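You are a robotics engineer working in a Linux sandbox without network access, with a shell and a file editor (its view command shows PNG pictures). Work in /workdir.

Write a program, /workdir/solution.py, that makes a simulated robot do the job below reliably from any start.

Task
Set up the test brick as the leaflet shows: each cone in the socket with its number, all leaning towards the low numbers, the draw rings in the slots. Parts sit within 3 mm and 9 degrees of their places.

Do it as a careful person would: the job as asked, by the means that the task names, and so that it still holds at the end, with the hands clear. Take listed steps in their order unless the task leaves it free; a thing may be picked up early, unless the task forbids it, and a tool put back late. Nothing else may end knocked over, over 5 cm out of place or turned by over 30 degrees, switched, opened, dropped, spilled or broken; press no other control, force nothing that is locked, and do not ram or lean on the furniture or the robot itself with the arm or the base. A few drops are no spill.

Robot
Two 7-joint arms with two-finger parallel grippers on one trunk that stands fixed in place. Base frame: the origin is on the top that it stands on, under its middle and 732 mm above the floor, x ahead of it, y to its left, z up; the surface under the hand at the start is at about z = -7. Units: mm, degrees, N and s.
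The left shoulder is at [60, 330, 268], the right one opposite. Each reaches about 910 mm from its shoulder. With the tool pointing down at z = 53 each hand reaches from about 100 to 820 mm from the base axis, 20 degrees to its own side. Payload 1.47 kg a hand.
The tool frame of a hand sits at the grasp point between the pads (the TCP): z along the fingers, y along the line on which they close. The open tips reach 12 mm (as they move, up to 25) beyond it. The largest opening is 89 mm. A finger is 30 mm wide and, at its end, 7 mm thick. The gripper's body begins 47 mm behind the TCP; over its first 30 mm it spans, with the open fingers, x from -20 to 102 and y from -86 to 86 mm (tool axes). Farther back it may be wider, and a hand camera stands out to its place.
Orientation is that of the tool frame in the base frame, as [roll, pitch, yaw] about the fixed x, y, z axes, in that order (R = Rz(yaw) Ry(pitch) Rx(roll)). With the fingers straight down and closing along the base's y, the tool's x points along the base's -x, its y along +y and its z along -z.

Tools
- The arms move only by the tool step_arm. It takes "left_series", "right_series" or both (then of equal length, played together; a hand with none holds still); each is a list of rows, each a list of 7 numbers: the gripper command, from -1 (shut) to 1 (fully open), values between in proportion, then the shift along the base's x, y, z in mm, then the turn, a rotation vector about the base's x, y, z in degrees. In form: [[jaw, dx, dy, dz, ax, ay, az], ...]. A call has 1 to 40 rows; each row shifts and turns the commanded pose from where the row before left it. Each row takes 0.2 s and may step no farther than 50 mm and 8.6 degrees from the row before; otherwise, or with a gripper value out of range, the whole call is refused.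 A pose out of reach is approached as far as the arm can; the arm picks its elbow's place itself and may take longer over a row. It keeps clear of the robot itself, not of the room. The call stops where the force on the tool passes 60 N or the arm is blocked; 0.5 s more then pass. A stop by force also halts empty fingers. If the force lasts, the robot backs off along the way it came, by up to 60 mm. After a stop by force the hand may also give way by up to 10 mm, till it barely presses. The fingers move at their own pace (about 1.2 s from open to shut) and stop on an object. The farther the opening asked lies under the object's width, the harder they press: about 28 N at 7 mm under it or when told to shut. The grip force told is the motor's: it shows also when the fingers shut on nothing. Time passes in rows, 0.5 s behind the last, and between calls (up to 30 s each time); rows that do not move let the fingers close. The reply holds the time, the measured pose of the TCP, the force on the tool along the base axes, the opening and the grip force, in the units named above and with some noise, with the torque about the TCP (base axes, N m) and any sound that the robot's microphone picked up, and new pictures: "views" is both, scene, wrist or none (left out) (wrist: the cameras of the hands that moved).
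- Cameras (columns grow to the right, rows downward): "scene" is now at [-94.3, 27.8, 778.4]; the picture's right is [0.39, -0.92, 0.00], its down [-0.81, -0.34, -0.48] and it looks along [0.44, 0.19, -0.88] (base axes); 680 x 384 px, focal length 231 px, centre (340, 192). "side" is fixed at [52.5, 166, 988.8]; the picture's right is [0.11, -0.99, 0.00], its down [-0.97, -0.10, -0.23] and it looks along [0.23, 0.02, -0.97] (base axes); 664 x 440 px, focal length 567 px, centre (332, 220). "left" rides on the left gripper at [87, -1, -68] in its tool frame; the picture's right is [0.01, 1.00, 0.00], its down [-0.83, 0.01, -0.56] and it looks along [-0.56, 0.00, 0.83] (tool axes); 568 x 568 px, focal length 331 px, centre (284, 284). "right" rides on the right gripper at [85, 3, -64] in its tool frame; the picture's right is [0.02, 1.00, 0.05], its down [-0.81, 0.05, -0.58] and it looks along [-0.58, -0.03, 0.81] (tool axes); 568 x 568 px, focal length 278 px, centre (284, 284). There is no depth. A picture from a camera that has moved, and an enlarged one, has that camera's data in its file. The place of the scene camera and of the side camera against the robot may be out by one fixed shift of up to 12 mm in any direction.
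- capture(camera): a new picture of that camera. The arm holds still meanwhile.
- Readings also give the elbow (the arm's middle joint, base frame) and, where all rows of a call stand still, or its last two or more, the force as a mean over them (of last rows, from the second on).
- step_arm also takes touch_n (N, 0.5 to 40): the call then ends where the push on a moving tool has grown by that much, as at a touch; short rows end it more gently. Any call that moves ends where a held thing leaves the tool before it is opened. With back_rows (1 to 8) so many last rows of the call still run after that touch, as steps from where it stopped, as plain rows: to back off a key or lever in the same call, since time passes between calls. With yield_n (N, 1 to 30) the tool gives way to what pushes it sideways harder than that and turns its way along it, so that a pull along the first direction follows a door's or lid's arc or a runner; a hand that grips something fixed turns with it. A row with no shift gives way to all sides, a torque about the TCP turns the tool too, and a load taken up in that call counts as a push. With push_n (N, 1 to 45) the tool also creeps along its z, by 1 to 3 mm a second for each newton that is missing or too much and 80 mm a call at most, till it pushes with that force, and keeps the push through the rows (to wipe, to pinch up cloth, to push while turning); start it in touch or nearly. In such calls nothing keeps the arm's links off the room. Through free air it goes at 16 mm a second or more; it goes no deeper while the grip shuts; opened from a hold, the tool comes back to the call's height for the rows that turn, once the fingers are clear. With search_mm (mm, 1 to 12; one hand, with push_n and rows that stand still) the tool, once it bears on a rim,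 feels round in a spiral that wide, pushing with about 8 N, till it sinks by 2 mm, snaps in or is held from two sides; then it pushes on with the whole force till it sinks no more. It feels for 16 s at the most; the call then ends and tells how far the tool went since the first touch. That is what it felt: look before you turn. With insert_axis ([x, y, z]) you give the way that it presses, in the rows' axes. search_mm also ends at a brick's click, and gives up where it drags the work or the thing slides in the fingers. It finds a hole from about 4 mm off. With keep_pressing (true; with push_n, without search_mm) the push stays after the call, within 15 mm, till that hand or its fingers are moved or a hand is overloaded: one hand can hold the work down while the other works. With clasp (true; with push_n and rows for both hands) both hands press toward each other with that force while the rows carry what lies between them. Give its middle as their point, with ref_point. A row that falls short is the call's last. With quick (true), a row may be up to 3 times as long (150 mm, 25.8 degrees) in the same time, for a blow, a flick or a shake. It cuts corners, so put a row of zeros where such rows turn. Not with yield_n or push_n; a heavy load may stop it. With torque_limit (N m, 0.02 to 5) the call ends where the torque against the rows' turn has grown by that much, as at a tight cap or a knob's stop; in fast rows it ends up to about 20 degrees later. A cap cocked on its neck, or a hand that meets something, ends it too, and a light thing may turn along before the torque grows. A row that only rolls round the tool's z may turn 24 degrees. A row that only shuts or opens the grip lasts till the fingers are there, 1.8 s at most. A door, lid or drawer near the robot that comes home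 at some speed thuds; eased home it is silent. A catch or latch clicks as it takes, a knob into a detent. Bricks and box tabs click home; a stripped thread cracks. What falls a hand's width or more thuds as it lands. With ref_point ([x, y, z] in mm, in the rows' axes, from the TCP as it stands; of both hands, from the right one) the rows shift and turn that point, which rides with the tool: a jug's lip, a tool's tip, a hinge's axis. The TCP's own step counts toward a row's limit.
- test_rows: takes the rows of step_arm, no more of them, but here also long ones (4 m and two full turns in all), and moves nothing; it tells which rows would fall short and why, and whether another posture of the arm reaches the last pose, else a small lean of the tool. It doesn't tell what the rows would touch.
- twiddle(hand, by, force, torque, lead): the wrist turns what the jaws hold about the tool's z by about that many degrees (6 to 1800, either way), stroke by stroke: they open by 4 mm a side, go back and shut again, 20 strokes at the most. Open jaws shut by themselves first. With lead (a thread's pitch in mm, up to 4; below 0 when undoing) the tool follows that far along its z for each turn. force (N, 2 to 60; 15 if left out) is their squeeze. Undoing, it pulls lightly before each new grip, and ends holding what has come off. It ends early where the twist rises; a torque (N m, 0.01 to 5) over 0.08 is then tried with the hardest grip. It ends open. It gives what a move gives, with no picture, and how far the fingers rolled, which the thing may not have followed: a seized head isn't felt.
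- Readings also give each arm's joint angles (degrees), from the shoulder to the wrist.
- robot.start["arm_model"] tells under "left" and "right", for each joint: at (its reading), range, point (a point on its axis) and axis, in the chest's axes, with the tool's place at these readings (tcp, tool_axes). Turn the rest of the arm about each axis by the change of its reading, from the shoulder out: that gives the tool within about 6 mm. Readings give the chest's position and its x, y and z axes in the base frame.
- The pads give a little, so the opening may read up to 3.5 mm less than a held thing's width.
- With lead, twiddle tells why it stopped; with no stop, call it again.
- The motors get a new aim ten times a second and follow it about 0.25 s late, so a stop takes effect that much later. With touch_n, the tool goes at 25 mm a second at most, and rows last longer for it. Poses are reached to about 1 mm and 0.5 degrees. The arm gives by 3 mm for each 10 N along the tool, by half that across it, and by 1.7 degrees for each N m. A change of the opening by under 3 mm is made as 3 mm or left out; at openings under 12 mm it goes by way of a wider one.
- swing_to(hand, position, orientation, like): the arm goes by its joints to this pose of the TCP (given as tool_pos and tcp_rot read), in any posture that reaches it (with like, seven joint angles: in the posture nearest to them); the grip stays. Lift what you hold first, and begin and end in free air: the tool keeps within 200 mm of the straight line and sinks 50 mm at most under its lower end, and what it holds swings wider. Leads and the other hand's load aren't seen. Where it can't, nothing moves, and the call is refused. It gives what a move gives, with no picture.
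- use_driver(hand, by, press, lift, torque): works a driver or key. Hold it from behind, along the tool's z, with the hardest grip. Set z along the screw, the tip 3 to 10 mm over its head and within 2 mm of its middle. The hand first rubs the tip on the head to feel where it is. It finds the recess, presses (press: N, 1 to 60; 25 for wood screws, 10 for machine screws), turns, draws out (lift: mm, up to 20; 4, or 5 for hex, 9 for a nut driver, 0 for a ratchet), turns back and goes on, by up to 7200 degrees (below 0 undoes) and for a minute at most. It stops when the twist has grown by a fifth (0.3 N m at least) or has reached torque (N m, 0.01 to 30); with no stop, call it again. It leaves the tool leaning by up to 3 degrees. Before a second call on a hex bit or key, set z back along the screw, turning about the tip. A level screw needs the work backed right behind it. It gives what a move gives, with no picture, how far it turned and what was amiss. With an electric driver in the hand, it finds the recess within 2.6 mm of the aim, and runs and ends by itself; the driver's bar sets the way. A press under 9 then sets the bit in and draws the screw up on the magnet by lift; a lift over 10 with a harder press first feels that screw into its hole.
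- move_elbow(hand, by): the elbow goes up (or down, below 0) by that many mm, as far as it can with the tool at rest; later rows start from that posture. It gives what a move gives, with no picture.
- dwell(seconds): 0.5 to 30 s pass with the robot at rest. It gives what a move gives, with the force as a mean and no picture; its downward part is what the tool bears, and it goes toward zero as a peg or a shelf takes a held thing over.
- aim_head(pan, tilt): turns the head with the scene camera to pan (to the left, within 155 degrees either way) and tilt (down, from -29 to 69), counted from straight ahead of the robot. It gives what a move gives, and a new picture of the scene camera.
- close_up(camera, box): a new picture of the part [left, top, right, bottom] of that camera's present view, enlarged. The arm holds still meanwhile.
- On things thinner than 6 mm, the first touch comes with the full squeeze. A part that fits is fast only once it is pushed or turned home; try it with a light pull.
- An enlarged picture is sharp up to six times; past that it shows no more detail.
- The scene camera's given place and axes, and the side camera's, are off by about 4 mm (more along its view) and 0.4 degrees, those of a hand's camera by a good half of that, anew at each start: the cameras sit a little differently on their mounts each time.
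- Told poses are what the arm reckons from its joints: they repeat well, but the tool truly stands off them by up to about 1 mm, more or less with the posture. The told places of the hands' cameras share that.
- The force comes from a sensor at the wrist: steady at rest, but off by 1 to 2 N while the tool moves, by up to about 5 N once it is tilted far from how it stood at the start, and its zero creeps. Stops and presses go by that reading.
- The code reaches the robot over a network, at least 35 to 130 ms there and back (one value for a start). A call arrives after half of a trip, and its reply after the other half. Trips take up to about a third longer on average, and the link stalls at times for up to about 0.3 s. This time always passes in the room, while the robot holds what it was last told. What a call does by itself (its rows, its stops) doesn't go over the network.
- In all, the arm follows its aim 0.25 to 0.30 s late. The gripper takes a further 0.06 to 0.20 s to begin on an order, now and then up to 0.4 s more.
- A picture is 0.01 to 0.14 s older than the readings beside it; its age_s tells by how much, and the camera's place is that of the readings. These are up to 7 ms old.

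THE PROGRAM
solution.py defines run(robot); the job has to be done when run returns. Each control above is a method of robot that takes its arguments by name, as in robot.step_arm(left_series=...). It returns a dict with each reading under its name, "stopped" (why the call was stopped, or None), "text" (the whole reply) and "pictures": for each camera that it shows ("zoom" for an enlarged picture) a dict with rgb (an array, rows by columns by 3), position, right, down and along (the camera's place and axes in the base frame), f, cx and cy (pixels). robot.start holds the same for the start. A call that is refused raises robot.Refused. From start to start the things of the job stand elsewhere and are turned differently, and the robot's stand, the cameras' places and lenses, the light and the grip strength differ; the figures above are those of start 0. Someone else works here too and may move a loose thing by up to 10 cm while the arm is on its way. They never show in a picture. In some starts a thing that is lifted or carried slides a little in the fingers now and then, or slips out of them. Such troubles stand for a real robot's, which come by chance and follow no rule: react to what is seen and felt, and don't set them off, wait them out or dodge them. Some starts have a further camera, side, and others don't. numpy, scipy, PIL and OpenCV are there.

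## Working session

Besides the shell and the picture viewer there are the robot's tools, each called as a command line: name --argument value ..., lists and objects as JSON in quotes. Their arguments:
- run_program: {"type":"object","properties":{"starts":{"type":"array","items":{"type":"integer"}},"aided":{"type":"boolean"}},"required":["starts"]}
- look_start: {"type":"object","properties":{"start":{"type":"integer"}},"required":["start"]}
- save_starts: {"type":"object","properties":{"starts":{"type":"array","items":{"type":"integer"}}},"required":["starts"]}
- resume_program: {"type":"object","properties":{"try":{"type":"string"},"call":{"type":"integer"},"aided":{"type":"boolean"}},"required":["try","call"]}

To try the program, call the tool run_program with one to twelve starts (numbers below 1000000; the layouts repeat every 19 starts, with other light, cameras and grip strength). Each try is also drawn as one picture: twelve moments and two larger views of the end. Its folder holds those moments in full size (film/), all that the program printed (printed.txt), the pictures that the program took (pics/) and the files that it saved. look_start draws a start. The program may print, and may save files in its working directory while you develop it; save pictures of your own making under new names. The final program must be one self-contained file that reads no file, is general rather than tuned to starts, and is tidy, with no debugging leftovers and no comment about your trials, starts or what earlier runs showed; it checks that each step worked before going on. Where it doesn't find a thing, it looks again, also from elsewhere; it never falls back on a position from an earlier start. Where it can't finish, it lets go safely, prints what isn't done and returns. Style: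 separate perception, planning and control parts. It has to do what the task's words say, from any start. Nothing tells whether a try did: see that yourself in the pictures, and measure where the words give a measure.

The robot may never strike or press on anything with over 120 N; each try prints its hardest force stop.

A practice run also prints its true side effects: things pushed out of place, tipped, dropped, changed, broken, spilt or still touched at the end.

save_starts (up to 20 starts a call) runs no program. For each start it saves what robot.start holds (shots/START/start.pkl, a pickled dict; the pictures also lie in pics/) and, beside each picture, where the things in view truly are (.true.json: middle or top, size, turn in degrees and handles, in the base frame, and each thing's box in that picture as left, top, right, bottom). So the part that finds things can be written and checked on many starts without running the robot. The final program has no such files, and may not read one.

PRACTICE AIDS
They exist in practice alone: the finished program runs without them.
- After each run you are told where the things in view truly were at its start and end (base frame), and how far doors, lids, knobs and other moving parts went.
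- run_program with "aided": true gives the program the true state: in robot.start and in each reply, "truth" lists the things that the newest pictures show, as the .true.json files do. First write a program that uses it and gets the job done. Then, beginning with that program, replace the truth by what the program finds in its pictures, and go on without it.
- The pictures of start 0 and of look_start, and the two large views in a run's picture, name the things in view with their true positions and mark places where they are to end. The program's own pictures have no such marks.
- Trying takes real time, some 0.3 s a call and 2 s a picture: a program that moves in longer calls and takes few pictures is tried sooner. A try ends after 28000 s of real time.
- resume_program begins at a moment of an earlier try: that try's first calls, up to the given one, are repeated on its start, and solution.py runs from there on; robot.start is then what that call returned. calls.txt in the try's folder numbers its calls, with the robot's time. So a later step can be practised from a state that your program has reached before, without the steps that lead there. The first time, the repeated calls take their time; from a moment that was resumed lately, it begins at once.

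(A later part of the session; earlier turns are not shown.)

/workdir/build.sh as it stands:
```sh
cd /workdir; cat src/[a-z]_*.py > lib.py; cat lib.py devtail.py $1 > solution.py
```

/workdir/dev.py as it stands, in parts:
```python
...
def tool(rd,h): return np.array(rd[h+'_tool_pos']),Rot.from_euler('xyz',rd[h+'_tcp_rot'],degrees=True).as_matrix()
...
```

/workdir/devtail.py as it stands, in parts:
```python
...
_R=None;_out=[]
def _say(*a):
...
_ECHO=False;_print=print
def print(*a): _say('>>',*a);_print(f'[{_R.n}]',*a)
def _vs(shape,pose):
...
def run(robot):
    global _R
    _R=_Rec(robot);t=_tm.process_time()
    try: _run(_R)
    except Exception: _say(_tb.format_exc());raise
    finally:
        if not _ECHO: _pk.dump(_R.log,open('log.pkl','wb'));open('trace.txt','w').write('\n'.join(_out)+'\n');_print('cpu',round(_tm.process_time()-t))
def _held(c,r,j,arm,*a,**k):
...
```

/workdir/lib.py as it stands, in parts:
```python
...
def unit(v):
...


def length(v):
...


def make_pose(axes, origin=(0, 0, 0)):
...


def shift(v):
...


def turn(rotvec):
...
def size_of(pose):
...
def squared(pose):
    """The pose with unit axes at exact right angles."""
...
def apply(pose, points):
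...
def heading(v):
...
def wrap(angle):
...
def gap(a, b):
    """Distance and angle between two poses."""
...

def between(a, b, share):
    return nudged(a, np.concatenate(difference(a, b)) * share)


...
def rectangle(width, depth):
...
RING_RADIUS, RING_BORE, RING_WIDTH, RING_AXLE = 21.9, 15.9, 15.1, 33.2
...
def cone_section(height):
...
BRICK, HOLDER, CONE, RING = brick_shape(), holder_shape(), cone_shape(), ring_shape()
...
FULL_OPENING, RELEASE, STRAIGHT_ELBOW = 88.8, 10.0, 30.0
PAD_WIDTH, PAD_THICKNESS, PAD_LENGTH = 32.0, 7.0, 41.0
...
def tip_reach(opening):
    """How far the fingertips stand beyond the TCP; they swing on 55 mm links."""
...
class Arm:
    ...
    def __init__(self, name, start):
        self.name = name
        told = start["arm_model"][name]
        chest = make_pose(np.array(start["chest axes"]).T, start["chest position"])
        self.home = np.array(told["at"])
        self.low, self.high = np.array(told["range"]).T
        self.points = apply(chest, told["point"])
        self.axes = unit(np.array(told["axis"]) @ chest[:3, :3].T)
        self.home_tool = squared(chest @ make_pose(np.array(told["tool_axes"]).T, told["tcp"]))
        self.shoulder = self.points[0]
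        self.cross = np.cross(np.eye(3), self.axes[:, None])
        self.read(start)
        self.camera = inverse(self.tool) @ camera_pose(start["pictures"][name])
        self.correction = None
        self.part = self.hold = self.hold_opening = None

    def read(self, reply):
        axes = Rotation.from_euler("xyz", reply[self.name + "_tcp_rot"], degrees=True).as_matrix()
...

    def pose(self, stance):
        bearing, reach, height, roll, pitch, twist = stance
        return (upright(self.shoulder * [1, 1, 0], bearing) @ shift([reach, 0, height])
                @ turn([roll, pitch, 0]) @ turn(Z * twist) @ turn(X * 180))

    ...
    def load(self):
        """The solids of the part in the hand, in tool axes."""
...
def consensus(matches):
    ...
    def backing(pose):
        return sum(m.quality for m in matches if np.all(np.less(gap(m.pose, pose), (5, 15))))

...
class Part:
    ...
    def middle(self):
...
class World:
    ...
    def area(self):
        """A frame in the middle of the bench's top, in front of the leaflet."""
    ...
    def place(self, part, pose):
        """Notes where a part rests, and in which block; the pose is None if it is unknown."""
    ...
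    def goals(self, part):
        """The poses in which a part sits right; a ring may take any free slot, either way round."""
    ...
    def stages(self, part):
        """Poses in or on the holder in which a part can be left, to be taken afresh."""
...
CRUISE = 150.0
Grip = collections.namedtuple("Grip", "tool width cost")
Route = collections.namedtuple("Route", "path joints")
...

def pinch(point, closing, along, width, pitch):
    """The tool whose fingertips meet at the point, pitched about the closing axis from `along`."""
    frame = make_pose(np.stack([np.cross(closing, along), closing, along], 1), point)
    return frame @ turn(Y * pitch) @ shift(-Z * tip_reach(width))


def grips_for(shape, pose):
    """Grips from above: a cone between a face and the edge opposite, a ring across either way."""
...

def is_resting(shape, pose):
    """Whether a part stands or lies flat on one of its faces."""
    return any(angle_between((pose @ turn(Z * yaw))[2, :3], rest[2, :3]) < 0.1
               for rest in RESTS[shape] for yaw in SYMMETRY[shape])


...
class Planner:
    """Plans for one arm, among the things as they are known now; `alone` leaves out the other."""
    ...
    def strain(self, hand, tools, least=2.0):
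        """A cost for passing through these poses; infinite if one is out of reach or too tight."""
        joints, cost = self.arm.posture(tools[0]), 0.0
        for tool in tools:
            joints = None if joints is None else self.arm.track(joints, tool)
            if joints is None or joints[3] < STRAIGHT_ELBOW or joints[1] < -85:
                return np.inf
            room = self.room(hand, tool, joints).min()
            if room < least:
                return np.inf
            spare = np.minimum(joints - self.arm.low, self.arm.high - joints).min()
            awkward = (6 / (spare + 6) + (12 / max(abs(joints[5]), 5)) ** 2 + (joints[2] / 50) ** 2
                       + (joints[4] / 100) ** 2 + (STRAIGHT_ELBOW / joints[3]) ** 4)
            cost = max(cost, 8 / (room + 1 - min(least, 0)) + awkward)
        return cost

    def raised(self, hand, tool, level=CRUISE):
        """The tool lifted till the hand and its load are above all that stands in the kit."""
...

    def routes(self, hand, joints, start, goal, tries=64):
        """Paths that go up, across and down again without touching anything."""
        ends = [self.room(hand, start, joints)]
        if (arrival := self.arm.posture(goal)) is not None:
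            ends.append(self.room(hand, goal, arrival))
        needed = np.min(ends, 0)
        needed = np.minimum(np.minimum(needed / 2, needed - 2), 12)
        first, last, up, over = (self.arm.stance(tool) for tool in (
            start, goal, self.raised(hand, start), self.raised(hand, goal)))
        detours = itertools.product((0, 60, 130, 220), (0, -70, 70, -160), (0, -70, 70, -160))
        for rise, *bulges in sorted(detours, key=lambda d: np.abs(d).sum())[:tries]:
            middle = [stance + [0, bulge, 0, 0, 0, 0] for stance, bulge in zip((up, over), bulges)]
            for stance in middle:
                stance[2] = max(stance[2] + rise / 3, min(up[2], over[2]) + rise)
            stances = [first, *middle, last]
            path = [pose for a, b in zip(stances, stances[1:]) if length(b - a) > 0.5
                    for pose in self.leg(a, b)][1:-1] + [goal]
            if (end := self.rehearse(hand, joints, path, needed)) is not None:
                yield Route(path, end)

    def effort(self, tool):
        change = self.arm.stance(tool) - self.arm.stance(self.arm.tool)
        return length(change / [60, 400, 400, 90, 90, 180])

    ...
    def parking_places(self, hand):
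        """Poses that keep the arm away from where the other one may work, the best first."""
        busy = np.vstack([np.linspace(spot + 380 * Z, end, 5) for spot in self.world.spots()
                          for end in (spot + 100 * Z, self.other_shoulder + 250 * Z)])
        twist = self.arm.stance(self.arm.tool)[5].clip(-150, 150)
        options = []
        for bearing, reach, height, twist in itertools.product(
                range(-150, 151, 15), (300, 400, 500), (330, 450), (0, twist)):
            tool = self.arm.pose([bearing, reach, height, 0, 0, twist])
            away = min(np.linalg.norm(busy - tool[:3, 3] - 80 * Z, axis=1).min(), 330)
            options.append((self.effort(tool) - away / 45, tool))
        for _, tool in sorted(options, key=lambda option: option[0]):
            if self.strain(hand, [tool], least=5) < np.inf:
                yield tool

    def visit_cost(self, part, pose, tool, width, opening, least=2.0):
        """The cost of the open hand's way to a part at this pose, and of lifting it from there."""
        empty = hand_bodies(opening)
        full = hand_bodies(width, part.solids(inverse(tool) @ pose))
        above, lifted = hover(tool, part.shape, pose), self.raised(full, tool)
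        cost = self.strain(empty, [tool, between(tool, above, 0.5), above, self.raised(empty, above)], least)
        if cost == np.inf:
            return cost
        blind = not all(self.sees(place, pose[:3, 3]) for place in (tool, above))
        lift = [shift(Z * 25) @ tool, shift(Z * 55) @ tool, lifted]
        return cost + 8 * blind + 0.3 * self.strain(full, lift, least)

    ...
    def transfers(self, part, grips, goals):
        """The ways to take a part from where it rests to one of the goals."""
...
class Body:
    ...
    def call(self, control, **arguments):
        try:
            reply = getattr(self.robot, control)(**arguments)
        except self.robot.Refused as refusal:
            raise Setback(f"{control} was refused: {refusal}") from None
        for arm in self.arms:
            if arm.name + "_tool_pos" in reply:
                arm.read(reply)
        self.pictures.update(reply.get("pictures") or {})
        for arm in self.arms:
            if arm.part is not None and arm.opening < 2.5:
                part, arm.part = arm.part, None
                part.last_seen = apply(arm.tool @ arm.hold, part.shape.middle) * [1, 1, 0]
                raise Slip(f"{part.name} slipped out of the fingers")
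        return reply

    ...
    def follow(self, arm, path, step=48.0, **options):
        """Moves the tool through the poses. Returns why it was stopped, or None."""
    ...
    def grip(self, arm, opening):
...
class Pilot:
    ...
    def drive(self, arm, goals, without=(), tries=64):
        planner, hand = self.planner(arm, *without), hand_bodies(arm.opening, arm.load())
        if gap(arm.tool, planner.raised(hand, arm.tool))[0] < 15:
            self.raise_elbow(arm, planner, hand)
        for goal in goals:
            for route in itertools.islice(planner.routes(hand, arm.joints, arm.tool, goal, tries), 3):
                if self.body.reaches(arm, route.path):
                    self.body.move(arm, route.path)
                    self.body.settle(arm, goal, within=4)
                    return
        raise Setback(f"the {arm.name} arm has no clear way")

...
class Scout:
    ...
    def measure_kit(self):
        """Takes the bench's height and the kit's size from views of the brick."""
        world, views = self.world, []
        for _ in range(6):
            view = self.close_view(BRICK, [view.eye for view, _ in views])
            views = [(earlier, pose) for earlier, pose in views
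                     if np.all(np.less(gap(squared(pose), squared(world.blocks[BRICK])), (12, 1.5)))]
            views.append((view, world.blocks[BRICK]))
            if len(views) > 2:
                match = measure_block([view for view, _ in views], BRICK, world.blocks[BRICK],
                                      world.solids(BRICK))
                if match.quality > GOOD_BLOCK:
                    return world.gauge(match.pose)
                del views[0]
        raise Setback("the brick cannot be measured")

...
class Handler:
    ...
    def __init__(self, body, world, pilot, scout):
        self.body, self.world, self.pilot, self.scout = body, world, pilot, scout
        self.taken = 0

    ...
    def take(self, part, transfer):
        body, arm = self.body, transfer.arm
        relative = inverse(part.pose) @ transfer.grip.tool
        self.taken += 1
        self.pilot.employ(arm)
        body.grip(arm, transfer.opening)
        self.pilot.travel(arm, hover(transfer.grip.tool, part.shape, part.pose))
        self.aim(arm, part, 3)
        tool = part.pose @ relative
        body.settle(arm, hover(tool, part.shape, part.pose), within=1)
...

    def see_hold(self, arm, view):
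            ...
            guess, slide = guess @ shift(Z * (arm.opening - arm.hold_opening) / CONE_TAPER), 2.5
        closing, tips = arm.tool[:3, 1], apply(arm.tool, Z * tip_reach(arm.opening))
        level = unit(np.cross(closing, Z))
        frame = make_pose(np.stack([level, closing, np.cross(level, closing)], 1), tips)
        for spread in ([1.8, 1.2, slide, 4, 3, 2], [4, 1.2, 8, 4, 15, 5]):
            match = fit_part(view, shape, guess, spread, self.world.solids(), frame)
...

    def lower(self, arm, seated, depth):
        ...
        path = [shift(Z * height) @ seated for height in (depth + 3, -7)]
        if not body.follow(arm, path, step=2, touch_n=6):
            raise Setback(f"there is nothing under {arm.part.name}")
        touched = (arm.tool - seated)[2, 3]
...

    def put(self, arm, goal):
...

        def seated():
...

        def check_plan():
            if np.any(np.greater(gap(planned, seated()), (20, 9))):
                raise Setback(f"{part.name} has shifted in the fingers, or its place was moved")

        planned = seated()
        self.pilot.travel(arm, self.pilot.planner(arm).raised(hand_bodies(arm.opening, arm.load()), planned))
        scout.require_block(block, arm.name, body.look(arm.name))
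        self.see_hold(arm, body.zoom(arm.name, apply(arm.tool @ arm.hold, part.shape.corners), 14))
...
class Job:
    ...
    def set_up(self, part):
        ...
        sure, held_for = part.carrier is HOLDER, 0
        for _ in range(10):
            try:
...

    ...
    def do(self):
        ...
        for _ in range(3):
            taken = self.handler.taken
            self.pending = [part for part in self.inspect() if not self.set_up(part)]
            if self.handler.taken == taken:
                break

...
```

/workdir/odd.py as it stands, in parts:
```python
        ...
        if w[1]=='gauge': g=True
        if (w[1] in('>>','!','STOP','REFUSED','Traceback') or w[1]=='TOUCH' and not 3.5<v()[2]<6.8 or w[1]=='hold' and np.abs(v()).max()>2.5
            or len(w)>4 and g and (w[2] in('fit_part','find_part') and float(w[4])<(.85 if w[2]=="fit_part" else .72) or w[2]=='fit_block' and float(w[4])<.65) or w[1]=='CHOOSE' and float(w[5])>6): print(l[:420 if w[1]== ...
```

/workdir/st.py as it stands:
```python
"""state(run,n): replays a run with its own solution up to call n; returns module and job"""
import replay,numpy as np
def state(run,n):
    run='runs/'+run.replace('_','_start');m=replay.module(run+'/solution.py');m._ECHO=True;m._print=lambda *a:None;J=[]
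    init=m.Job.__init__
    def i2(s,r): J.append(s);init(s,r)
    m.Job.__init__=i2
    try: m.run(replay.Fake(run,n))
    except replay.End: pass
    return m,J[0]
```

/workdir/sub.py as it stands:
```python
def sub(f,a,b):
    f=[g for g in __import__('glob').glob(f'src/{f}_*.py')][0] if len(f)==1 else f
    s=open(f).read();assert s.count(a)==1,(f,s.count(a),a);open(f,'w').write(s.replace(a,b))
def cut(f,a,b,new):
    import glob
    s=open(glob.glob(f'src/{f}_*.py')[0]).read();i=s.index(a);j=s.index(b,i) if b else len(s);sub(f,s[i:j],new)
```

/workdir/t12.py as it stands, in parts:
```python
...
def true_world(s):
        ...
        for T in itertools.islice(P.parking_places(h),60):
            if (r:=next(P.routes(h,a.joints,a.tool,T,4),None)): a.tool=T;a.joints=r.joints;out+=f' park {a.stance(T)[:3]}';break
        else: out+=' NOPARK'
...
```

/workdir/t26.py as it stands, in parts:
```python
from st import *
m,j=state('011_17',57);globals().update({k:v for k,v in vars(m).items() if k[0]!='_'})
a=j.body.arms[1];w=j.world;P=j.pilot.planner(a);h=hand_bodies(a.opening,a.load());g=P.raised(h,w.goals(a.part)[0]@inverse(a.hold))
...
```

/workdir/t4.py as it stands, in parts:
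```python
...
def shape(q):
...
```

```bash
cd /workdir && sed -i "s/if k\[0\]!='_'/if k[0]!='_' and k!='print'/" t26.py && python t26.py | cut -c1-400
```

```text
[ 168.2  -78.3  -68.1  164.5  -69.5   97.9 -163.8] [  89.6  226.8   87.3  -13.7    2.6 -132. ] [ 49.8 437.7 209.  -12.6  -6.  -96.1] [ 55.5  -8.1   0.  130.9 -16.4  53.6 111.2]
[ 69.2 218.1  35.1  24.3  17.2 469.4 301.6  28.3 143.5  10.2  32.   33.5  59.7  62.2  44.1  35.4  57.7  59.2 276.4 201.6 192.  142.9 184.5 193.9 148.2] [178.9 257.9 165.  194.5 161.2 327.9 107.5 150.  118.1 131.9 174.6 121.2 130.  118.6 166.6 121.3 130.1 110.2 184.3 182.1 205.7 230.6 274.3 279.3  49.8]
ik 8 [ 172.4  -80.4  -53.5  143.8  -60.2  114.4 -175. ]
ik 8 [ 173.7  -73.4  -44.3  138.3  -49.4  116.4 -173.7]
ik 8 [ 171.1  -85.   -51.9  145.4  -60.7  118.3 -175. ]
ik 8 [ 173.3  -77.2  -54.6  142.6  -59.6  111.8 -175. ]
ik 10 [ 173.   -91.1  -51.   144.5  -63.5  124.5 -175. ]
hit 2 14 3 -4.00150790452102 [ 175.   -69.9  -57.2  148.2  -56.9  101.8 -169.3]
['step_arm', 'step_arm', 'step_arm', 'test_rows', 'step_arm', 'capture']
{'right_series': [[-1.0, 0.032692362783961926, 0.07818180440409606, -1.087602449617279, -0.05632843347551342, -0.05129045281357601, -0.012548041694456967], [-1.0, 0.032692362783961926, 0.07818180440409606, -1.087602449617279, -0.05632843347551342, -0.05129045281357601, -0.012548041694456967], [-1.0, 0.0, 0.0, -1.9926160098298495, 0.0, 0.0, 0.0], [-1.0, 0.0, 0.0, -1.9926160098298495, 0.0, 0.0, 0.0]
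left_tool_pos: [542.9, 200.8, 330.2]
left_tcp_rot: [-179.9, 0.0, -152.5]
left_ft_force: [0.2, -0.5, -0.4]
left_moment: [0.07, 0.03, 0.01]
left_opening: 88.8
left_grasp_force: 0.2
left_joint angles: [17.8, 4.0, -2.9, 95.4, 0.3, 80.5, -137.7]
left_elbow: [130.0, 310.0, 557.0]
right_tool_pos: [228.2, -349.3, 79.2]
right_tcp_rot: [-179.9, 25.1, -100.0]
right_ft_force: [1.7, 2.0, 2.5]
right_moment: [0.01, -0.08, -0.03]
right_opening: 14.9
right_grasp_force: 27.9
right_joint angles: [-35.8, -46.9, 2.4, 180.9, 28.6, 60.2, 48.0]
right_elbow: [-82.8, -224.0, 507.1]
right joints allow a turn about the tool's z of: [0.0, -220.0]
chest position: [-0.0, 0.0, 267.9]
chest axes: [[1.0, 0.0, 0.0], [0.0, 1.0, 0.0], [0.0, 0.0, 1.0]]
head pan, tilt: [-5.8, 61.3]
```

```bash
cd /workdir && cat > t27.py <<'EOF'
import pickle,glob,numpy as np,sys
np.set_printoptions(precision=0,suppress=True,linewidth=200)
for f in sorted(glob.glob(f'runs/{sys.argv[1]}*/log.pkl')):
    L=pickle.load(open(f,'rb'));J=np.array([r[h+'_joint angles'] for _,_,r in L for h in('left','right') if h+'_joint angles' in r])
    sh=[(i,[l for l in r['text'].split('\n') if 'short' in l][0][:200]) for i,(n,k,r) in enumerate(L) if 'short' in r.get('text','')]
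    print(f[5:-8],J.min(0),J.max(0),len(sh),sh[:1])
print(L[0][2]['arm_model']['right']['range'])
EOF
python t27.py 0
```

```text
Traceback (most recent call last):
  File "/workdir/t27.py", line 4, in <module>
    L=pickle.load(open(f,'rb'));J=np.array([r[h+'_joint angles'] for _,_,r in L for h in('left','right') if h+'_joint angles' in r])
                                                                     ^^^^^
ValueError: too many values to unpack (expected 3)
```

```bash
cd /workdir && python t27.py '00[89]'; python t27.py 01
```

```text
008_start0 [ -50.  -52.  -22.   67.  -10.   24. -139.] [ 57.  11.  31. 177.  24. 102. 150.] 0 []
008_start1 [ -54.  -58.  -32.   53.  -15.   15. -145.] [105.  39.  38. 167.  19. 102. 150.] 0 []
008_start3 [ -60.  -33.  -43.   63.  -26.   28. -151.] [ 86.  52.  39. 168.  22. 102. 152.] 0 []
009_start4 [ -52.  -46.  -28.   66.  -15.   28. -137.] [ 77.  19.  48. 171.  37. 103. 148.] 0 []
009_start5 [ -87.  -80.  -64.   67.  -64.   28. -139.] [ 58.  18.  42. 181.  29. 103. 125.] 0 []
009_start6 [  31.  -37. -143.   77.  -26.   25. -148.] [167.  42.   6. 166.  39.  84. 164.] 0 []
009_start7 [ -43.  -70.  -66.   84.  -39.   26. -139.] [ 81.  36.  53. 178.  39.  91. 147.] 0 []
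009_start8 [ -18.  -63.  -37.   66.  -23.   23. -156.] [ 62.  30.  47. 174.  35. 103. 136.] 0 []
009_start9 [ -72.  -80.  -34.   66.  -53.   24. -148.] [127.  18.  45. 181.  30. 103. 163.] 0 []
[[-175.0, 175.0], [-116.0, 118.0], [-175.0, 175.0], [-3.0, 181.0], [-175.0, 175.0], [-95.0, 178.0], [-175.0, 175.0]]
010_start105 [ -69.  -68.  -16.   95.  -25.   28. -143.] [ 74.  28.  58. 180.  22.  80. 140.] 0 []
010_start106 [ -62.  -46.  -27.   94.  -14.   26. -161.] [ 46.  19.  57. 171.  25.  81. 148.] 0 []
010_start107 [ -31.  -44.  -56.   92.  -27.   28. -157.] [ 92.  28.  46. 167.  13.  99. 146.] 0 []
010_start108 [ -65.  -20.  -58.   39.  -27.   13. -162.] [ 73.  82.  50. 143.  54. 104. 150.] 0 []
010_start109 [ -55.  -73.  -14.   85.   -9.   22. -152.] [106.  18.  61. 181.  45.  88. 145.] 0 []
010_start110 [ -13.  -41.  -65.   54.  -38.   25. -166.] [ 86.  46.  26. 173.  15.  99. 154.] 0 []
011_start16 [  -8.  -56.  -35.   96.  -23.   26. -158.] [ 63.  34.  37. 175.  34.  91. 126.] 0 []
011_start17 [-147. -116.  -81.   20.  -89.   19. -176.] [175.  66. 161. 174.  88. 143. 172.] 5 [(646, 'right hand out of reach, approached as far as the arm can: row 11 (row 11: joint 2, 7 at its end (1 is at the shoulder); short by 6.0 mm and 0.0 degrees)')]
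011_start18 [ -56.  -70.  -72.   65.  -62.   24. -142.] [ 89.  28.  41. 181.  29. 106. 157.] 0 []
011_start23 [ -64.  -58.  -56.   66.  -34.   37. -142.] [ 80.  41.  52. 179.  55. 103. 142.] 0 []
011_start29 [ -71.  -68.  -43.   95.  -30.   22. -138.] [ 76.  24.  44. 181.  49.  88. 147.] 0 []
[[-175.0, 175.0], [-116.0, 118.0], [-175.0, 175.0], [-3.0, 181.0], [-175.0, 175.0], [-95.0, 178.0], [-175.0, 175.0]]
```

```bash
cd /workdir && cat > e5.py <<'EOF'
from sub import *
sub('b','''    def pose(self, stance):''','''    def present_stance(self):
        """The stance of the tool now, with the twist wound the way that the last joint is."""
        stance, wound = self.stance(self.tool), -self.joints[6] * self.axes[0, 2]
        stance[5] = wound + wrap(stance[5] - wound)
        return stance

    def pose(self, stance):''')
sub('b','''        self.part = self.hold = self.hold_opening = None
''','''        self.part = self.hold = self.hold_opening = None
        self.tried = []
''')
sub('f','''    def routes(self, hand, joints, start, goal, tries=64):
        """Paths that go up, across and down again without touching anything."""
''','''    def routes(self, hand, goal, tries):
        """Paths that go up, across and down again without touching anything."""
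        start, joints = self.arm.tool, self.arm.joints
''')
sub('f','''        first, last, up, over = (self.arm.stance(tool) for tool in (
            start, goal, self.raised(hand, start), self.raised(hand, goal)))
''','''        first, last = self.arm.present_stance(), self.arm.stance(goal)
        up, over = first.copy(), last.copy()
        up[2], over[2] = (self.raised(hand, tool)[2, 3] for tool in (start, goal))
''')
sub('f','change = self.arm.stance(tool) - self.arm.stance(self.arm.tool)','change = self.arm.stance(tool) - self.arm.present_stance()')
sub('f','twist = self.arm.stance(self.arm.tool)[5].clip(-150, 150)','twist = self.arm.present_stance()[5].clip(-150, 150)')
sub('f','awkward = (6 / (spare + 6) +','awkward = (10 / (spare + 5) +')
sub('f','''        return cost + 8 * blind + 0.3''','''        repeats = sum(is_near(tool, earlier, 15, 8) for earlier in self.arm.tried)
        return cost + 8 * blind + 3 * repeats + 0.3''')
sub('a','''def between(a, b, share):''','''def is_near(a, b, distance, angle):
    return bool(np.all(np.less(gap(squared(a), squared(b)), (distance, angle))))


def between(a, b, share):''')
sub('d','np.all(np.less(gap(m.pose, pose), (5, 15)))','is_near(m.pose, pose, 5, 15)')
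sub('h','''            views = [(earlier, pose) for earlier, pose in views
                     if np.all(np.less(gap(squared(pose), squared(world.blocks[BRICK])), (12, 1.5)))]''','''            views = [(earlier, pose) for earlier, pose in views if is_near(pose, world.blocks[BRICK], 12, 1.5)]''')
sub('h','if np.any(np.greater(gap(planned, seated()), (20, 9))):','if not is_near(planned, seated(), 20, 9):')
sub('g','planner.routes(hand, arm.joints, arm.tool, goal, tries)','planner.routes(hand, goal, tries)')
sub('h','''        self.taken += 1
''','''        arm.tried.append(transfer.grip.tool)
''')
sub('h','''        planned = seated()
''','''        planned = seated()
        arm.tried.append(planned)
''')
sub('h','self.taken = 0','self.moved = 0')
sub('h','''        part, arm.part = arm.part, None
        self.world.place(part, pose)
''','''        part, arm.part = arm.part, None
        self.moved += 1
        self.world.place(part, pose)
''')
sub('h','''            taken = self.handler.taken
''','''            moved = self.handler.moved
''')
sub('h','if self.handler.taken == taken:','if self.handler.moved == moved:')
sub('h','''        if not body.follow(arm, path, step=2, touch_n=6):
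            raise''','''        if not any(body.follow(arm, path[first:], step=2, touch_n=6) for first in (0, 1, 1)):
            raise''')
sub('h','for _ in range(10):','for _ in range(8):')
s=open('devtail.py').read()
s=s.replace("def print(*a): _say('>>',*a);_print(f'[{_R.n}]',*a)","_P=[]\ndef print(*a): _say('>>',*a);_P.append(f'[{_R.n}] '+' '.join(map(str,a))[:110])")
s=s.replace("_print('cpu',","_print(*(_P if len(_P)<9 else _P[:6]+[f'({len(_P)})']+_P[-1:]),sep='\\n');_print('cpu',")
open('devtail.py','w').write(s)
EOF
python e5.py; sh build.sh; sed -i 's/P.routes(h,a.joints,a.tool,T,4)/P.routes(h,T,4)/' t12.py
cat > t25.py <<'EOF'
from t12 import *
w=true_world(13);A=sorted(w.arms,key=lambda a:length((a.shoulder-w.area()[:3,3])[:2]))
for p in w.cones: w.place(p,w.goals(p)[0])
print(w.blocks[BRICK][:3,3],heading(w.blocks[BRICK][:3,0]),w.blocks[HOLDER][:3,3])
for p in w.rings:
    P=Planner(w,A[0],A[1],[p],True)
    for G in (w.goals(p),w.stages(p)):
        f=P.transfers(p,grips_for(RING,p.pose),G)
        print(p.middle(),length((p.middle()-A[0].shoulder)[:2]),[(round(t.cost,1),round(t.grip.cost,1),round(t.grip.width)) for t in f[:4]])
EOF
python t25.py
```

```text
[ 611.   -128.     29.99] 37.0 [323.    28.    16.08]
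[ 913. -162.   26.] 869.2382079297942 []
[ 913. -162.   26.] 869.2382079297942 []
[541.  66.  26.] 622.9556502071396 [(np.float64(2.3), 0.0, 15), (np.float64(2.5), 0.0, 15), (np.float64(2.5), 0.0, 15), (np.float64(2.7), 0.3, 15)]
[541.  66.  26.] 622.9556502071396 [(np.float64(2.0), 0.0, 15), (np.float64(2.1), 0.0, 15), (np.float64(2.1), 0.0, 15), (np.float64(2.2), 0.0, 15)]
[ 812. -157.   26.] 771.4979534159505 [(np.float64(4.9), 1.6, 15), (np.float64(5.1), 1.3, 15), (np.float64(5.2), 1.3, 15), (np.float64(5.2), 1.3, 15)]
[ 812. -157.   26.] 771.4979534159505 [(np.float64(3.7), 1.3, 15), (np.float64(3.8), 1.3, 15), (np.float64(3.9), 1.3, 15), (np.float64(4.0), 1.3, 15)]
```

```bash
cd /workdir && cat > e6.py <<'EOF'
from sub import *
cut('f','def pinch(point','def is_resting(','''def pinches(shape, pose):
    """Where a part can be pinched: a cone between a face and the edge opposite; a ring across."""
    if shape is CONE:
        low, high = (apply(pose, cone_section(height)) for height in (34, 44))
        for edge, a, b in ((0, 1, 2), (1, 2, 0), (2, 0, 1)):
            closing = unit(np.cross(high[a] - low[a], low[b] - low[a]))
            across = (low[a] - low[edge]) @ closing
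            yield Pinch(low[edge] + closing * across / 2, closing, abs(across), 0, 0)
    else:
        axle, size = apply(pose, Z * RING_AXLE), size_of(pose)
        yield Pinch(axle, unit(pose[:3, 1]), RING_WIDTH * size, 2, 0)
        for roll, cost in ((0, 3), (20, 6), (-20, 6)):
            yield Pinch(axle, unit((pose @ turn(Y * roll))[:3, 0]), 2 * RING_RADIUS * size, 9, cost)


def grips_for(shape, pose):
    """Grips from above; where a part lies too low for more, the pads take it with their corners."""
    floor = apply(pose, shape.corners)[:, 2].min() + 2.2
    for pinch, sign, pitch in itertools.product(pinches(shape, pose), (1, -1), PITCHES):
        if abs(pinch.closing[2]) > 0.65:
            continue
        tips = pad_frame(pinch.point, sign * pinch.closing) @ turn(Y * pitch) @ shift(Z * pinch.depth)
        corners = apply(tips, rectangle(PAD_WIDTH, pinch.width + RELEASE + 2 * PAD_THICKNESS))
        if corners[:, 2].min() < floor:
            corner = apply(tips, -np.sign(pitch) * X * PAD_WIDTH / 2)
            tips = shift([*(pinch.point - corner)[:2], floor - corners[:, 2].min()]) @ tips
        yield Grip(tips @ shift(-Z * tip_reach(pinch.width)), pinch.width,
                   pinch.cost + (pitch / 22) ** 2 + 0.3 * (pitch < 0))


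''')
sub('f','''def pinches(shape, pose):''','''def pad_frame(point, closing):
    """A frame at the point with y along the closing axis, and z as nearly down as may be."""
    level = unit(np.cross(Z, closing))
    return make_pose(np.stack([level, closing, np.cross(level, closing)], 1), point)


def pinches(shape, pose):''')
sub('f','''Grip = collections''','''PITCHES = (0, 12, -12, 25, -25, 36, -36, 46, -46, 56, -56, 68, -68)
Pinch = collections.namedtuple("Pinch", "point closing width depth cost")
Grip = collections''')
sub('h','''        closing, tips = arm.tool[:3, 1], apply(arm.tool, Z * tip_reach(arm.opening))
        level = unit(np.cross(closing, Z))
        frame = make_pose(np.stack([level, closing, np.cross(level, closing)], 1), tips)
''','''        frame = pad_frame(apply(arm.tool, Z * tip_reach(arm.opening)), arm.tool[:3, 1])
''')
EOF
python e6.py; sh build.sh; python t25.py; python - <<'EOF'
from lib import *
np.set_printoptions(precision=2,suppress=True)
f=pad_frame([0,0,0],Y);print(f)
t=f@turn(Y*40);print(apply(t,[-X*16,X*16]))
EOF
```

```text
[ 611.   -128.     29.99] 37.0 [323.    28.    16.08]
[ 913. -162.   26.] 869.2382079297942 []
[ 913. -162.   26.] 869.2382079297942 [(np.float64(13.8), 8.7, 44), (np.float64(13.8), 8.7, 44), (np.float64(13.9), 8.7, 44), (np.float64(14.0), 9.0, 44)]
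[541.  66.  26.] 622.9556502071396 [(np.float64(2.3), 0.0, 15), (np.float64(2.4), 0.0, 15), (np.float64(2.5), 0.0, 15), (np.float64(2.6), 0.3, 15)]
[541.  66.  26.] 622.9556502071396 [(np.float64(2.0), 0.0, 15), (np.float64(2.1), 0.0, 15), (np.float64(2.1), 0.0, 15), (np.float64(2.2), 0.0, 15)]
[ 812. -157.   26.] 771.4979534159505 [(np.float64(4.9), 1.6, 15), (np.float64(5.0), 1.3, 15), (np.float64(5.1), 1.3, 15), (np.float64(5.1), 1.3, 15)]
[ 812. -157.   26.] 771.4979534159505 [(np.float64(3.7), 1.3, 15), (np.float64(3.8), 1.3, 15), (np.float64(3.9), 1.3, 15), (np.float64(4.0), 1.3, 15)]
[[-1.  0.  0.  0.]
 [ 0.  1.  0.  0.]
 [ 0.  0. -1.  0.]
 [ 0.  0.  0.  1.]]
[[ 12.26   0.   -10.28]
 [-12.26   0.    10.28]]
```

run_program --starts '[32,36,19,20,21,22]' --aided true

```text
start 32: the program ran to its end; ended at 360 s after 283 calls; force stops 0; side effects: none; picture: runs/012_start32/film.png
truly, at the start (base frame, mm): firing cone middle [248.0, 46.0, 44.0], turned -97.0 degrees; firing cone middle [392.0, 60.0, 44.0], turned -60.0 degrees; firing cone middle [280.0, -6.0, 44.0], turned -144.0 degrees; firing cone middle [367.0, 6.0, 44.0], turned 152.0 degrees; firing cone middle [321.0, 54.0, 44.0], turned 26.0 degrees; draw ring middle [913.0, -162.0, 26.0], turned 74.0 degrees; draw ring middle [541.0, 66.0, 26.0], turned -160.0 degrees; draw ring middle [812.0, -157.0, 26.0], turned -118.0 degrees; cone holder middle [323.0, 28.0, 7.0], turned 6.0 degrees; leaflet middle [685.0, 204.0, 136.0], turned -15.0 degrees; test brick middle [611.0, -128.0, 14.0], turned 37.0 degrees
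truly, at the end (base frame, mm): firing cone middle [527.0, -160.0, 58.0], turned 38.0 degrees; firing cone middle [561.0, -134.0, 58.0], turned 37.0 degrees; firing cone middle [594.0, -109.0, 58.0], turned 37.0 degrees; firing cone middle [628.0, -83.0, 58.0], turned 38.0 degrees; firing cone middle [661.0, -57.0, 58.0], turned 37.0 degrees; draw ring middle [632.0, -155.0, 49.0], turned -143.0 degrees; draw ring middle [687.0, -112.0, 49.0], turned -143.0 degrees; draw ring middle [576.0, -197.0, 49.0], turned 37.0 degrees; leaflet middle [685.0, 204.0, 136.0], turned -15.0 degrees; cone holder middle [323.0, 28.0, 7.0], turned 6.0 degrees
[283] All cones and rings sit in the brick.
cpu 36

start 36: the program ran to its end; ended at 289 s after 257 calls; force stops 0; side effects: none; picture: runs/012_start36/film.png
truly, at the start (base frame, mm): firing cone middle [72.0, -105.0, 45.0], turned -12.0 degrees; firing cone middle [116.0, -143.0, 45.0], turned 82.0 degrees; firing cone middle [203.0, -48.0, 45.0], turned 80.0 degrees; firing cone middle [136.0, -76.0, 45.0], turned -5.0 degrees; firing cone middle [194.0, -109.0, 45.0], turned -113.0 degrees; draw ring middle [589.0, -305.0, 28.0], turned 55.0 degrees; draw ring middle [536.0, -225.0, 28.0], turned 159.0 degrees; draw ring middle [611.0, -164.0, 28.0], turned -149.0 degrees; leaflet middle [575.0, 148.0, 131.0], turned -30.0 degrees; test brick middle [429.0, -46.0, 16.0], turned -15.0 degrees; cone holder middle [147.0, -100.0, 9.0], turned 22.0 degrees
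truly, at the end (base frame, mm): firing cone middle [354.0, 2.0, 59.0], turned -15.0 degrees; firing cone middle [394.0, -9.0, 59.0], turned -16.0 degrees; firing cone middle [435.0, -20.0, 59.0], turned -17.0 degrees; firing cone middle [476.0, -31.0, 59.0], turned -14.0 degrees; firing cone middle [516.0, -42.0, 59.0], turned -15.0 degrees; draw ring middle [489.0, -96.0, 50.0], turned -15.0 degrees; draw ring middle [354.0, -60.0, 50.0], turned 164.0 degrees; draw ring middle [421.0, -78.0, 50.0], turned 164.0 degrees; leaflet middle [575.0, 148.0, 131.0], turned -30.0 degrees
[257] All cones and rings sit in the brick.
cpu 32

start 19: the program ran to its end; ended at 324 s after 247 calls; force stops 0; side effects: none; picture: runs/012_start19/film.png
truly, at the start (base frame, mm): firing cone middle [342.0, 445.0, 38.0], turned 35.0 degrees; firing cone middle [401.0, 444.0, 38.0], turned 9.0 degrees; firing cone middle [322.0, 315.0, 38.0], turned 41.0 degrees; firing cone middle [294.0, 371.0, 38.0], turned -14.0 degrees; firing cone middle [359.0, 380.0, 38.0], turned -120.0 degrees; draw ring middle [411.0, 247.0, 21.0], turned -5.0 degrees; draw ring middle [192.0, -4.0, 21.0], turned 97.0 degrees; draw ring middle [353.0, 32.0, 21.0], turned -73.0 degrees; leaflet middle [564.0, 125.0, 122.0], turned -92.0 degrees; cone holder middle [338.0, 395.0, 2.0], turned -123.0 degrees; test brick middle [256.0, 150.0, 9.0], turned -100.0 degrees
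truly, at the end (base frame, mm): firing cone middle [297.0, 225.0, 52.0], turned -101.0 degrees; firing cone middle [289.0, 184.0, 52.0], turned -100.0 degrees; firing cone middle [281.0, 143.0, 52.0], turned -100.0 degrees; firing cone middle [274.0, 102.0, 52.0], turned -100.0 degrees; firing cone middle [266.0, 61.0, 52.0], turned -100.0 degrees; draw ring middle [211.0, 84.0, 42.0], turned 79.0 degrees; draw ring middle [223.0, 153.0, 42.0], turned 79.0 degrees; draw ring middle [236.0, 221.0, 42.0], turned -101.0 degrees; brush jar middle [465.0, -392.0, 59.0], turned 134.0 degrees; leaflet middle [564.0, 125.0, 122.0], turned -92.0 degrees
[247] All cones and rings sit in the brick.
cpu 31

start 20: the program ran to its end; ended at 298 s after 251 calls; force stops 0; side effects: none; picture: runs/012_start20/film.png
truly, at the start (base frame, mm): firing cone middle [233.0, -84.0, 42.0], turned -94.0 degrees; firing cone middle [215.0, -18.0, 42.0], turned -135.0 degrees; firing cone middle [198.0, -138.0, 42.0], turned -66.0 degrees; firing cone middle [251.0, -149.0, 42.0], turned -141.0 degrees; firing cone middle [176.0, -55.0, 42.0], turned -166.0 degrees; draw ring middle [318.0, -262.0, 25.0], turned 178.0 degrees; draw ring middle [602.0, -474.0, 25.0], turned 73.0 degrees; draw ring middle [444.0, -346.0, 25.0], turned 44.0 degrees; test brick middle [470.0, -156.0, 14.0], turned -47.0 degrees; leaflet middle [635.0, -24.0, 136.0], turned -41.0 degrees; cone holder middle [211.0, -90.0, 7.0], turned -74.0 degrees
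truly, at the end (base frame, mm): firing cone middle [433.0, -80.0, 55.0], turned -47.0 degrees; firing cone middle [460.0, -109.0, 55.0], turned -47.0 degrees; firing cone middle [488.0, -139.0, 55.0], turned -48.0 degrees; firing cone middle [514.0, -168.0, 55.0], turned -49.0 degrees; firing cone middle [541.0, -196.0, 55.0], turned -47.0 degrees; draw ring middle [492.0, -226.0, 46.0], turned 132.0 degrees; draw ring middle [448.0, -177.0, 46.0], turned 133.0 degrees; draw ring middle [402.0, -128.0, 46.0], turned 132.0 degrees
[251] All cones and rings sit in the brick.
cpu 34

start 21: the program ran to its end; ended at 291 s after 247 calls; force stops 0; side effects: none; picture: runs/012_start21/film.png
truly, at the start (base frame, mm): firing cone middle [547.0, 252.0, 44.0], turned 53.0 degrees; firing cone middle [674.0, 319.0, 44.0], turned -97.0 degrees; firing cone middle [623.0, 354.0, 44.0], turned 173.0 degrees; firing cone middle [545.0, 310.0, 44.0], turned -38.0 degrees; firing cone middle [608.0, 291.0, 44.0], turned 48.0 degrees; draw ring middle [83.0, 150.0, 27.0], turned -90.0 degrees; draw ring middle [203.0, 28.0, 27.0], turned 73.0 degrees; draw ring middle [459.0, 85.0, 27.0], turned -91.0 degrees; leaflet middle [555.0, -22.0, 128.0], turned -142.0 degrees; test brick middle [347.0, 128.0, 15.0], turned -90.0 degrees; cone holder middle [597.0, 310.0, 7.0], turned -152.0 degrees
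truly, at the end (base frame, mm): firing cone middle [378.0, 211.0, 58.0], turned -90.0 degrees; firing cone middle [378.0, 169.0, 58.0], turned -90.0 degrees; firing cone middle [378.0, 127.0, 58.0], turned -90.0 degrees; firing cone middle [378.0, 85.0, 58.0], turned -90.0 degrees; firing cone middle [378.0, 43.0, 58.0], turned -90.0 degrees; draw ring middle [319.0, 55.0, 49.0], turned -90.0 degrees; draw ring middle [319.0, 196.0, 49.0], turned 90.0 degrees; draw ring middle [319.0, 125.0, 49.0], turned -90.0 degrees
[247] All cones and rings sit in the brick.
cpu 32

start 22: the program ran to its end; ended at 313 s after 253 calls; force stops 0; side effects: none; picture: runs/012_start22/film.png
truly, at the start (base frame, mm): firing cone middle [619.0, 243.0, 37.0], turned 159.0 degrees; firing cone middle [649.0, 368.0, 37.0], turned 0.0 degrees; firing cone middle [708.0, 356.0, 37.0], turned -176.0 degrees; firing cone middle [595.0, 299.0, 37.0], turned -12.0 degrees; firing cone middle [664.0, 301.0, 37.0], turned -89.0 degrees; draw ring middle [360.0, -16.0, 20.0], turned 140.0 degrees; draw ring middle [154.0, 74.0, 20.0], turned 115.0 degrees; draw ring middle [187.0, 287.0, 20.0], turned 108.0 degrees; leaflet middle [657.0, 70.0, 116.0], turned -131.0 degrees; test brick middle [367.0, 162.0, 8.0], turned -124.0 degrees; cone holder middle [643.0, 317.0, 1.0], turned -127.0 degrees
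truly, at the end (base frame, mm): firing cone middle [437.0, 220.0, 51.0], turned -123.0 degrees; firing cone middle [413.0, 184.0, 51.0], turned -124.0 degrees; firing cone middle [391.0, 150.0, 51.0], turned -123.0 degrees; firing cone middle [366.0, 114.0, 51.0], turned -123.0 degrees; firing cone middle [344.0, 79.0, 51.0], turned -124.0 degrees; draw ring middle [340.0, 181.0, 42.0], turned -124.0 degrees; draw ring middle [379.0, 239.0, 42.0], turned -123.0 degrees; draw ring middle [302.0, 122.0, 42.0], turned 56.0 degrees; leaflet middle [657.0, 70.0, 116.0], turned -131.0 degrees
[253] All cones and rings sit in the brick.
cpu 32
```

```bash
cd /workdir; sed -i 's/not 3.5<v()\[2\]<6.8/not 5.5<v()[2]<8.8/' odd.py && python - <<'EOF'
s=open('odd.py').read()
s=s.replace("or w[1]=='CHOOSE' and float(w[5])>6)","or w[1]=='CHOOSE' and float(w[5])>7 or w[1]=='SEAT' and '[' in l[6:] and (v()[0]>1.6 or v()[1]>4))")
open('odd.py','w').write(s)
EOF
python odd.py 012; python odd.py 011_start1[68];python odd.py 011_start2; python t27.py 012; rm -rf runs/011_start17/pics; du -sh runs
```

```text
== 012_start19
[20] track_block fit_block holder 0.38 [329.6 390.6 1.8] yaw -123.0 tilt 0.0 ERR [-8.4 -4.4 -0.2] -0.0 t0
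[148] TOUCH True [ 0.5 -0.5 15.7 -0.1 -0. -0.2] [-0.1 0.3 0.1]
[149] STOP stopped in row 3 (left hand): it sank and bears again, or is held from two sides; the commanded pose is now the measured one
[149] TOUCH True [-0.8 0.3 -9. 0.4 0.1 0.6] [0.2 0.1 0.6] stopped in row 3 (left hand): it sank and bears again, or is held from two sides; the commanded pose is now the measured one
[207] TOUCH True [-0.1 0.7 14.2 -0. -0.3 0.1] [ 0.2 1.3 -0.7]
[208] TOUCH False [-0.4 -0.1 -7.3 -0. -0.2 -1.4] [0.6 1.3 9. ] ['the left tool went since the first touch: [-1.1, 0.4, 0.1]']
[236] TOUCH True [ 0.4 -0. 15.5 0.1 -0. -0.2] [ 0.2 0. -0.9]
[237] TOUCH False [-1.3 -2.4 -8.5 0.4 -0.6 0.1] [5. 4.4 6.3] ['the left tool went since the first touch: [-1.4, -2.4, 0.0]']
[245] recognise fit_part ring 0.75 [235.4 221.6 42.2] yaw 79.9 tilt 0.8 ERR [-0.6 0.6 0.2] 0.9 t0
[247] >> All cones and rings sit in the brick.
== 012_start20
[123] hold [-1.5 -1.9 2.7 4.6 -0.9 -0.3] 9.90
[147] hold [-1.1 1.4 -0.1 -2.6 -0.9 0.2] 10.30
[206] hold [-0.1 -1.3 2.8 0.1 -0.5 -0.5] 14.30
[248] track_block fit_block brick 0.64 [ 470.8 -157.2 14.4] yaw -47.4 tilt 0.0 ERR [ 0.8 -1.2 0.4] -0.4 t0
[249] recognise fit_part ring 0.83 [ 493. -227.2 46.9] yaw -47.5 tilt 2.0 ERR [ 1. -1.2 0.9] 0.5 t0
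[251] >> All cones and rings sit in the brick.
== 012_start21
[247] >> All cones and rings sit in the brick.
== 012_start22
[101] hold [ 0.2 2.5 -0.6 -3.7 -0.2 0.9] 11.20
[126] hold [ 1.1 1.9 0.6 -4.2 0.6 1. ] 11.20
[181] see_hold fit_part ring 0.64 [301.5 123.1 167.6] yaw 56.5 tilt 1.3 ERR [-0.5 -0.9 8.6] 0.5 t1
[181] hold [-3.4 -0.2 8.7 -0.1 0.7 -0.4] 14.80
[251] recognise fit_part ring 0.84 [378.3 239.1 40.5] yaw 56.3 tilt 0.7 ERR [-0.7 0.1 -1.5] -0.7 t0
[251] recognise fit_part ring 0.81 [300.7 122.2 40.7] yaw 55.5 tilt 0.8 ERR [-1.3 0.2 -1.3] -0.5 t0
[251] recognise fit_part ring 0.81 [339.4 180.6 40.6] yaw -124.5 tilt 1.0 ERR [-0.6 -0.4 -1.4] -0.5 t0
[253] >> All cones and rings sit in the brick.
== 012_start32
[5] STOP stopped in row 5 (left hand): the arm was blocked (forearm on something outside); the commanded pose is now the measured one
[161] CHOOSE ring 2 - 99
[221] CHOOSE ring 2 - 99
[221] CHOOSE ring 2 right 13.31 8.68 44.20 [ 11.1 859.8 43.5 -1.6 -40.5 -34.1] [ 50.9 437.7 62. 31. 26.1 98.3]
[277] recognise fit_part cone 0.00 [ 527.1 -159.4 58.4] yaw 38.6 tilt 0.5 ERR [0.1 0.6 0.4] 0.6 t0
[277] recognise fit_part ring 0.82 [ 631.7 -154.8 48.6] yaw 37.6 tilt 0.2 ERR [-0.3 0.2 -0.4] 0.6 t0
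[277] recognise fit_part ring 0.83 [ 575.5 -197.8 48.3] yaw 37.8 tilt 1.4 ERR [-0.5 -0.8 -0.7] 0.8 t0
[283] >> All cones and rings sit in the brick.
== 012_start36
[255] recognise fit_part ring 0.73 [353.3 -58.3 51.1] yaw -16.3 tilt 0.3 ERR [-0.7 1.7 1.1] -0.3 t0
[255] recognise fit_part ring 0.82 [420.8 -76.7 50.9] yaw -15.6 tilt 0.5 ERR [-0.2 1.3 0.9] 0.4 t0
[257] >> All cones and rings sit in the brick.
== 011_start16
[25] track_block fit_block holder 0.54 [545.3 196.5 2.7] yaw -141.1 tilt 0.0 ERR [-12.7 -10.5 0.7] -0.1 t0
[34] spot_part find_part ring 0.68 [104.7 89.5 20.4] yaw -141.7 tilt 0.0 ERR [ -2.3 -11.5 0.4] -0.7 t0
[36] spot_part find_part ring 0.65 [104.5 89.4 20.4] yaw 38.6 tilt 0.0 ERR [ -2.5 -11.6 0.4] -0.4 t0
[184] TOUCH True [ 0.4 -0.3 14.8 0.2 -0.1 -0.1] [0. 0. 0.]
[185] TOUCH False [ 2.8 0.8 -7.7 -0.2 0.2 -0.2] [-2.5 3.3 9.9] ['the left tool went since the first touch: [2.5, 1.4, -0.2]']
[248] recognise fit_part cone 0.64 [242.7 60.7 50.5] yaw -132.1 tilt 0.3 ERR [-0.3 -0.3 0.5] 0.9 t0
[248] recognise fit_part ring 0.81 [208.5 107.6 41.1] yaw 46.8 tilt 1.0 ERR [-0.5 -0.4 0.1] -0.2 t0
[254] >> All cones and rings sit in the brick.
== 011_start18
[24] track_block fit_block holder 0.45 [382. 425.7 3.3] yaw -134.5 tilt 0.0 ERR [9. 8.7 0.3] -0.5 t0
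[245] recognise fit_part ring 0.78 [256.5 132.2 45.5] yaw 42.7 tilt 1.2 ERR [-0.5 0.2 0.5] -0.3 t0
[245] recognise fit_part ring 0.80 [310. 180.3 45.3] yaw 42.4 tilt 0.8 ERR [0. 0.3 0.3] -0.6 t0
[247] >> All cones and rings sit in the brick.
== 011_start23
[157] track_block fit_block brick 0.64 [ 378.6 -226.1 15.3] yaw -40.2 tilt 0.0 ERR [-0.4 0.9 0.3] -0.2 t0
[217] see_hold fit_part ring 0.62 [ 409.8 -294.1 177.5] yaw 140.0 tilt 0.4 ERR [-1.2 1.9 14.5] -0.0 t0
[217] hold [ 0. -0.5 13.6 0.3 -0.2 -0.2] 14.30
[222] TOUCH True [ 0.9 0.6 13.6 -0.1 -0. 0. ] [ 0.1 -0.2 -0.8]
[223] TOUCH False [-1.6 2.3 -7.2 0.1 -0.2 -1. ] [-0.1 -2.6 7.4] ['the right tool went since the first touch: [-2.6, 2.3, -0.4]']
[256] recognise fit_part ring 0.82 [ 358.7 -247.8 47.8] yaw 139.8 tilt 0.2 ERR [-1.3 1.2 0.8] -0.2 t0
[256] recognise fit_part ring 0.83 [ 409.3 -291.2 47.8] yaw 139.1 tilt 0.5 ERR [-0.7 0.8 0.8] 0.1 t0
[256] recognise fit_part ring 0.57 [ 308.4 -203.3 48. ] yaw -37.0 tilt 1.6 ERR [0.4 1.7 1. ] 4.0 t0
[262] >> All cones and rings sit in the brick.
== 011_start29
[48] hold [-0.7 -1.9 1.3 4.7 -0.5 -0.3] 10.80
[145] hold [-1.4 1.1 0.8 -3. -1.3 0.1] 11.10
[153] CHOOSE ring 3 - 99
[228] TOUCH False [-0.3 0. 15.9 0.1 -0.2 -0. ] [1.7 2. 2.5]
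[228] >> there is nothing under ring 3
[245] recognise fit_part ring 0.82 [ 243.1 -272.1 44.4] yaw -99.6 tilt 0.6 ERR [ 0.1 -1.1 0.4] 0.4 t0
[245] recognise fit_part ring 0.78 [ 230.8 -340.5 44.7] yaw -99.3 tilt 1.3 ERR [ 0.8 -0.5 0.7] 0.7 t0
[247] >> All cones and rings sit in the brick.
012_start19 [ -44.  -52.  -42.   66.  -25.   24. -172.] [ 61.  26.  42. 176.  20. 103. 152.] 0 []
012_start20 [ -54.  -49.   -8.   95.  -27.   27. -162.] [ 40.  30.  73. 170.  37. 102. 138.] 0 []
012_start21 [ -37.  -51. -108.   71.  -48.   28. -145.] [128.  52.  32. 174.  46. 102. 160.] 0 []
012_start22 [ -75.  -70.  -28.   66.  -26.   27. -154.] [ 64.  50.  49. 177.  22.  84. 148.] 0 []
012_start32 [  -7.  -28. -107.   27.  -47.    7. -158.] [176.  86.  15. 142.  73.  99. 136.] 0 []
012_start36 [ -52.  -78.   -8.   67.  -30.   30. -170.] [ 65.  32.  65. 173.  50. 102. 147.] 0 []
[[-175.0, 175.0], [-116.0, 118.0], [-175.0, 175.0], [-3.0, 181.0], [-175.0, 175.0], [-95.0, 178.0], [-175.0, 175.0]]
1.2G	runs
```

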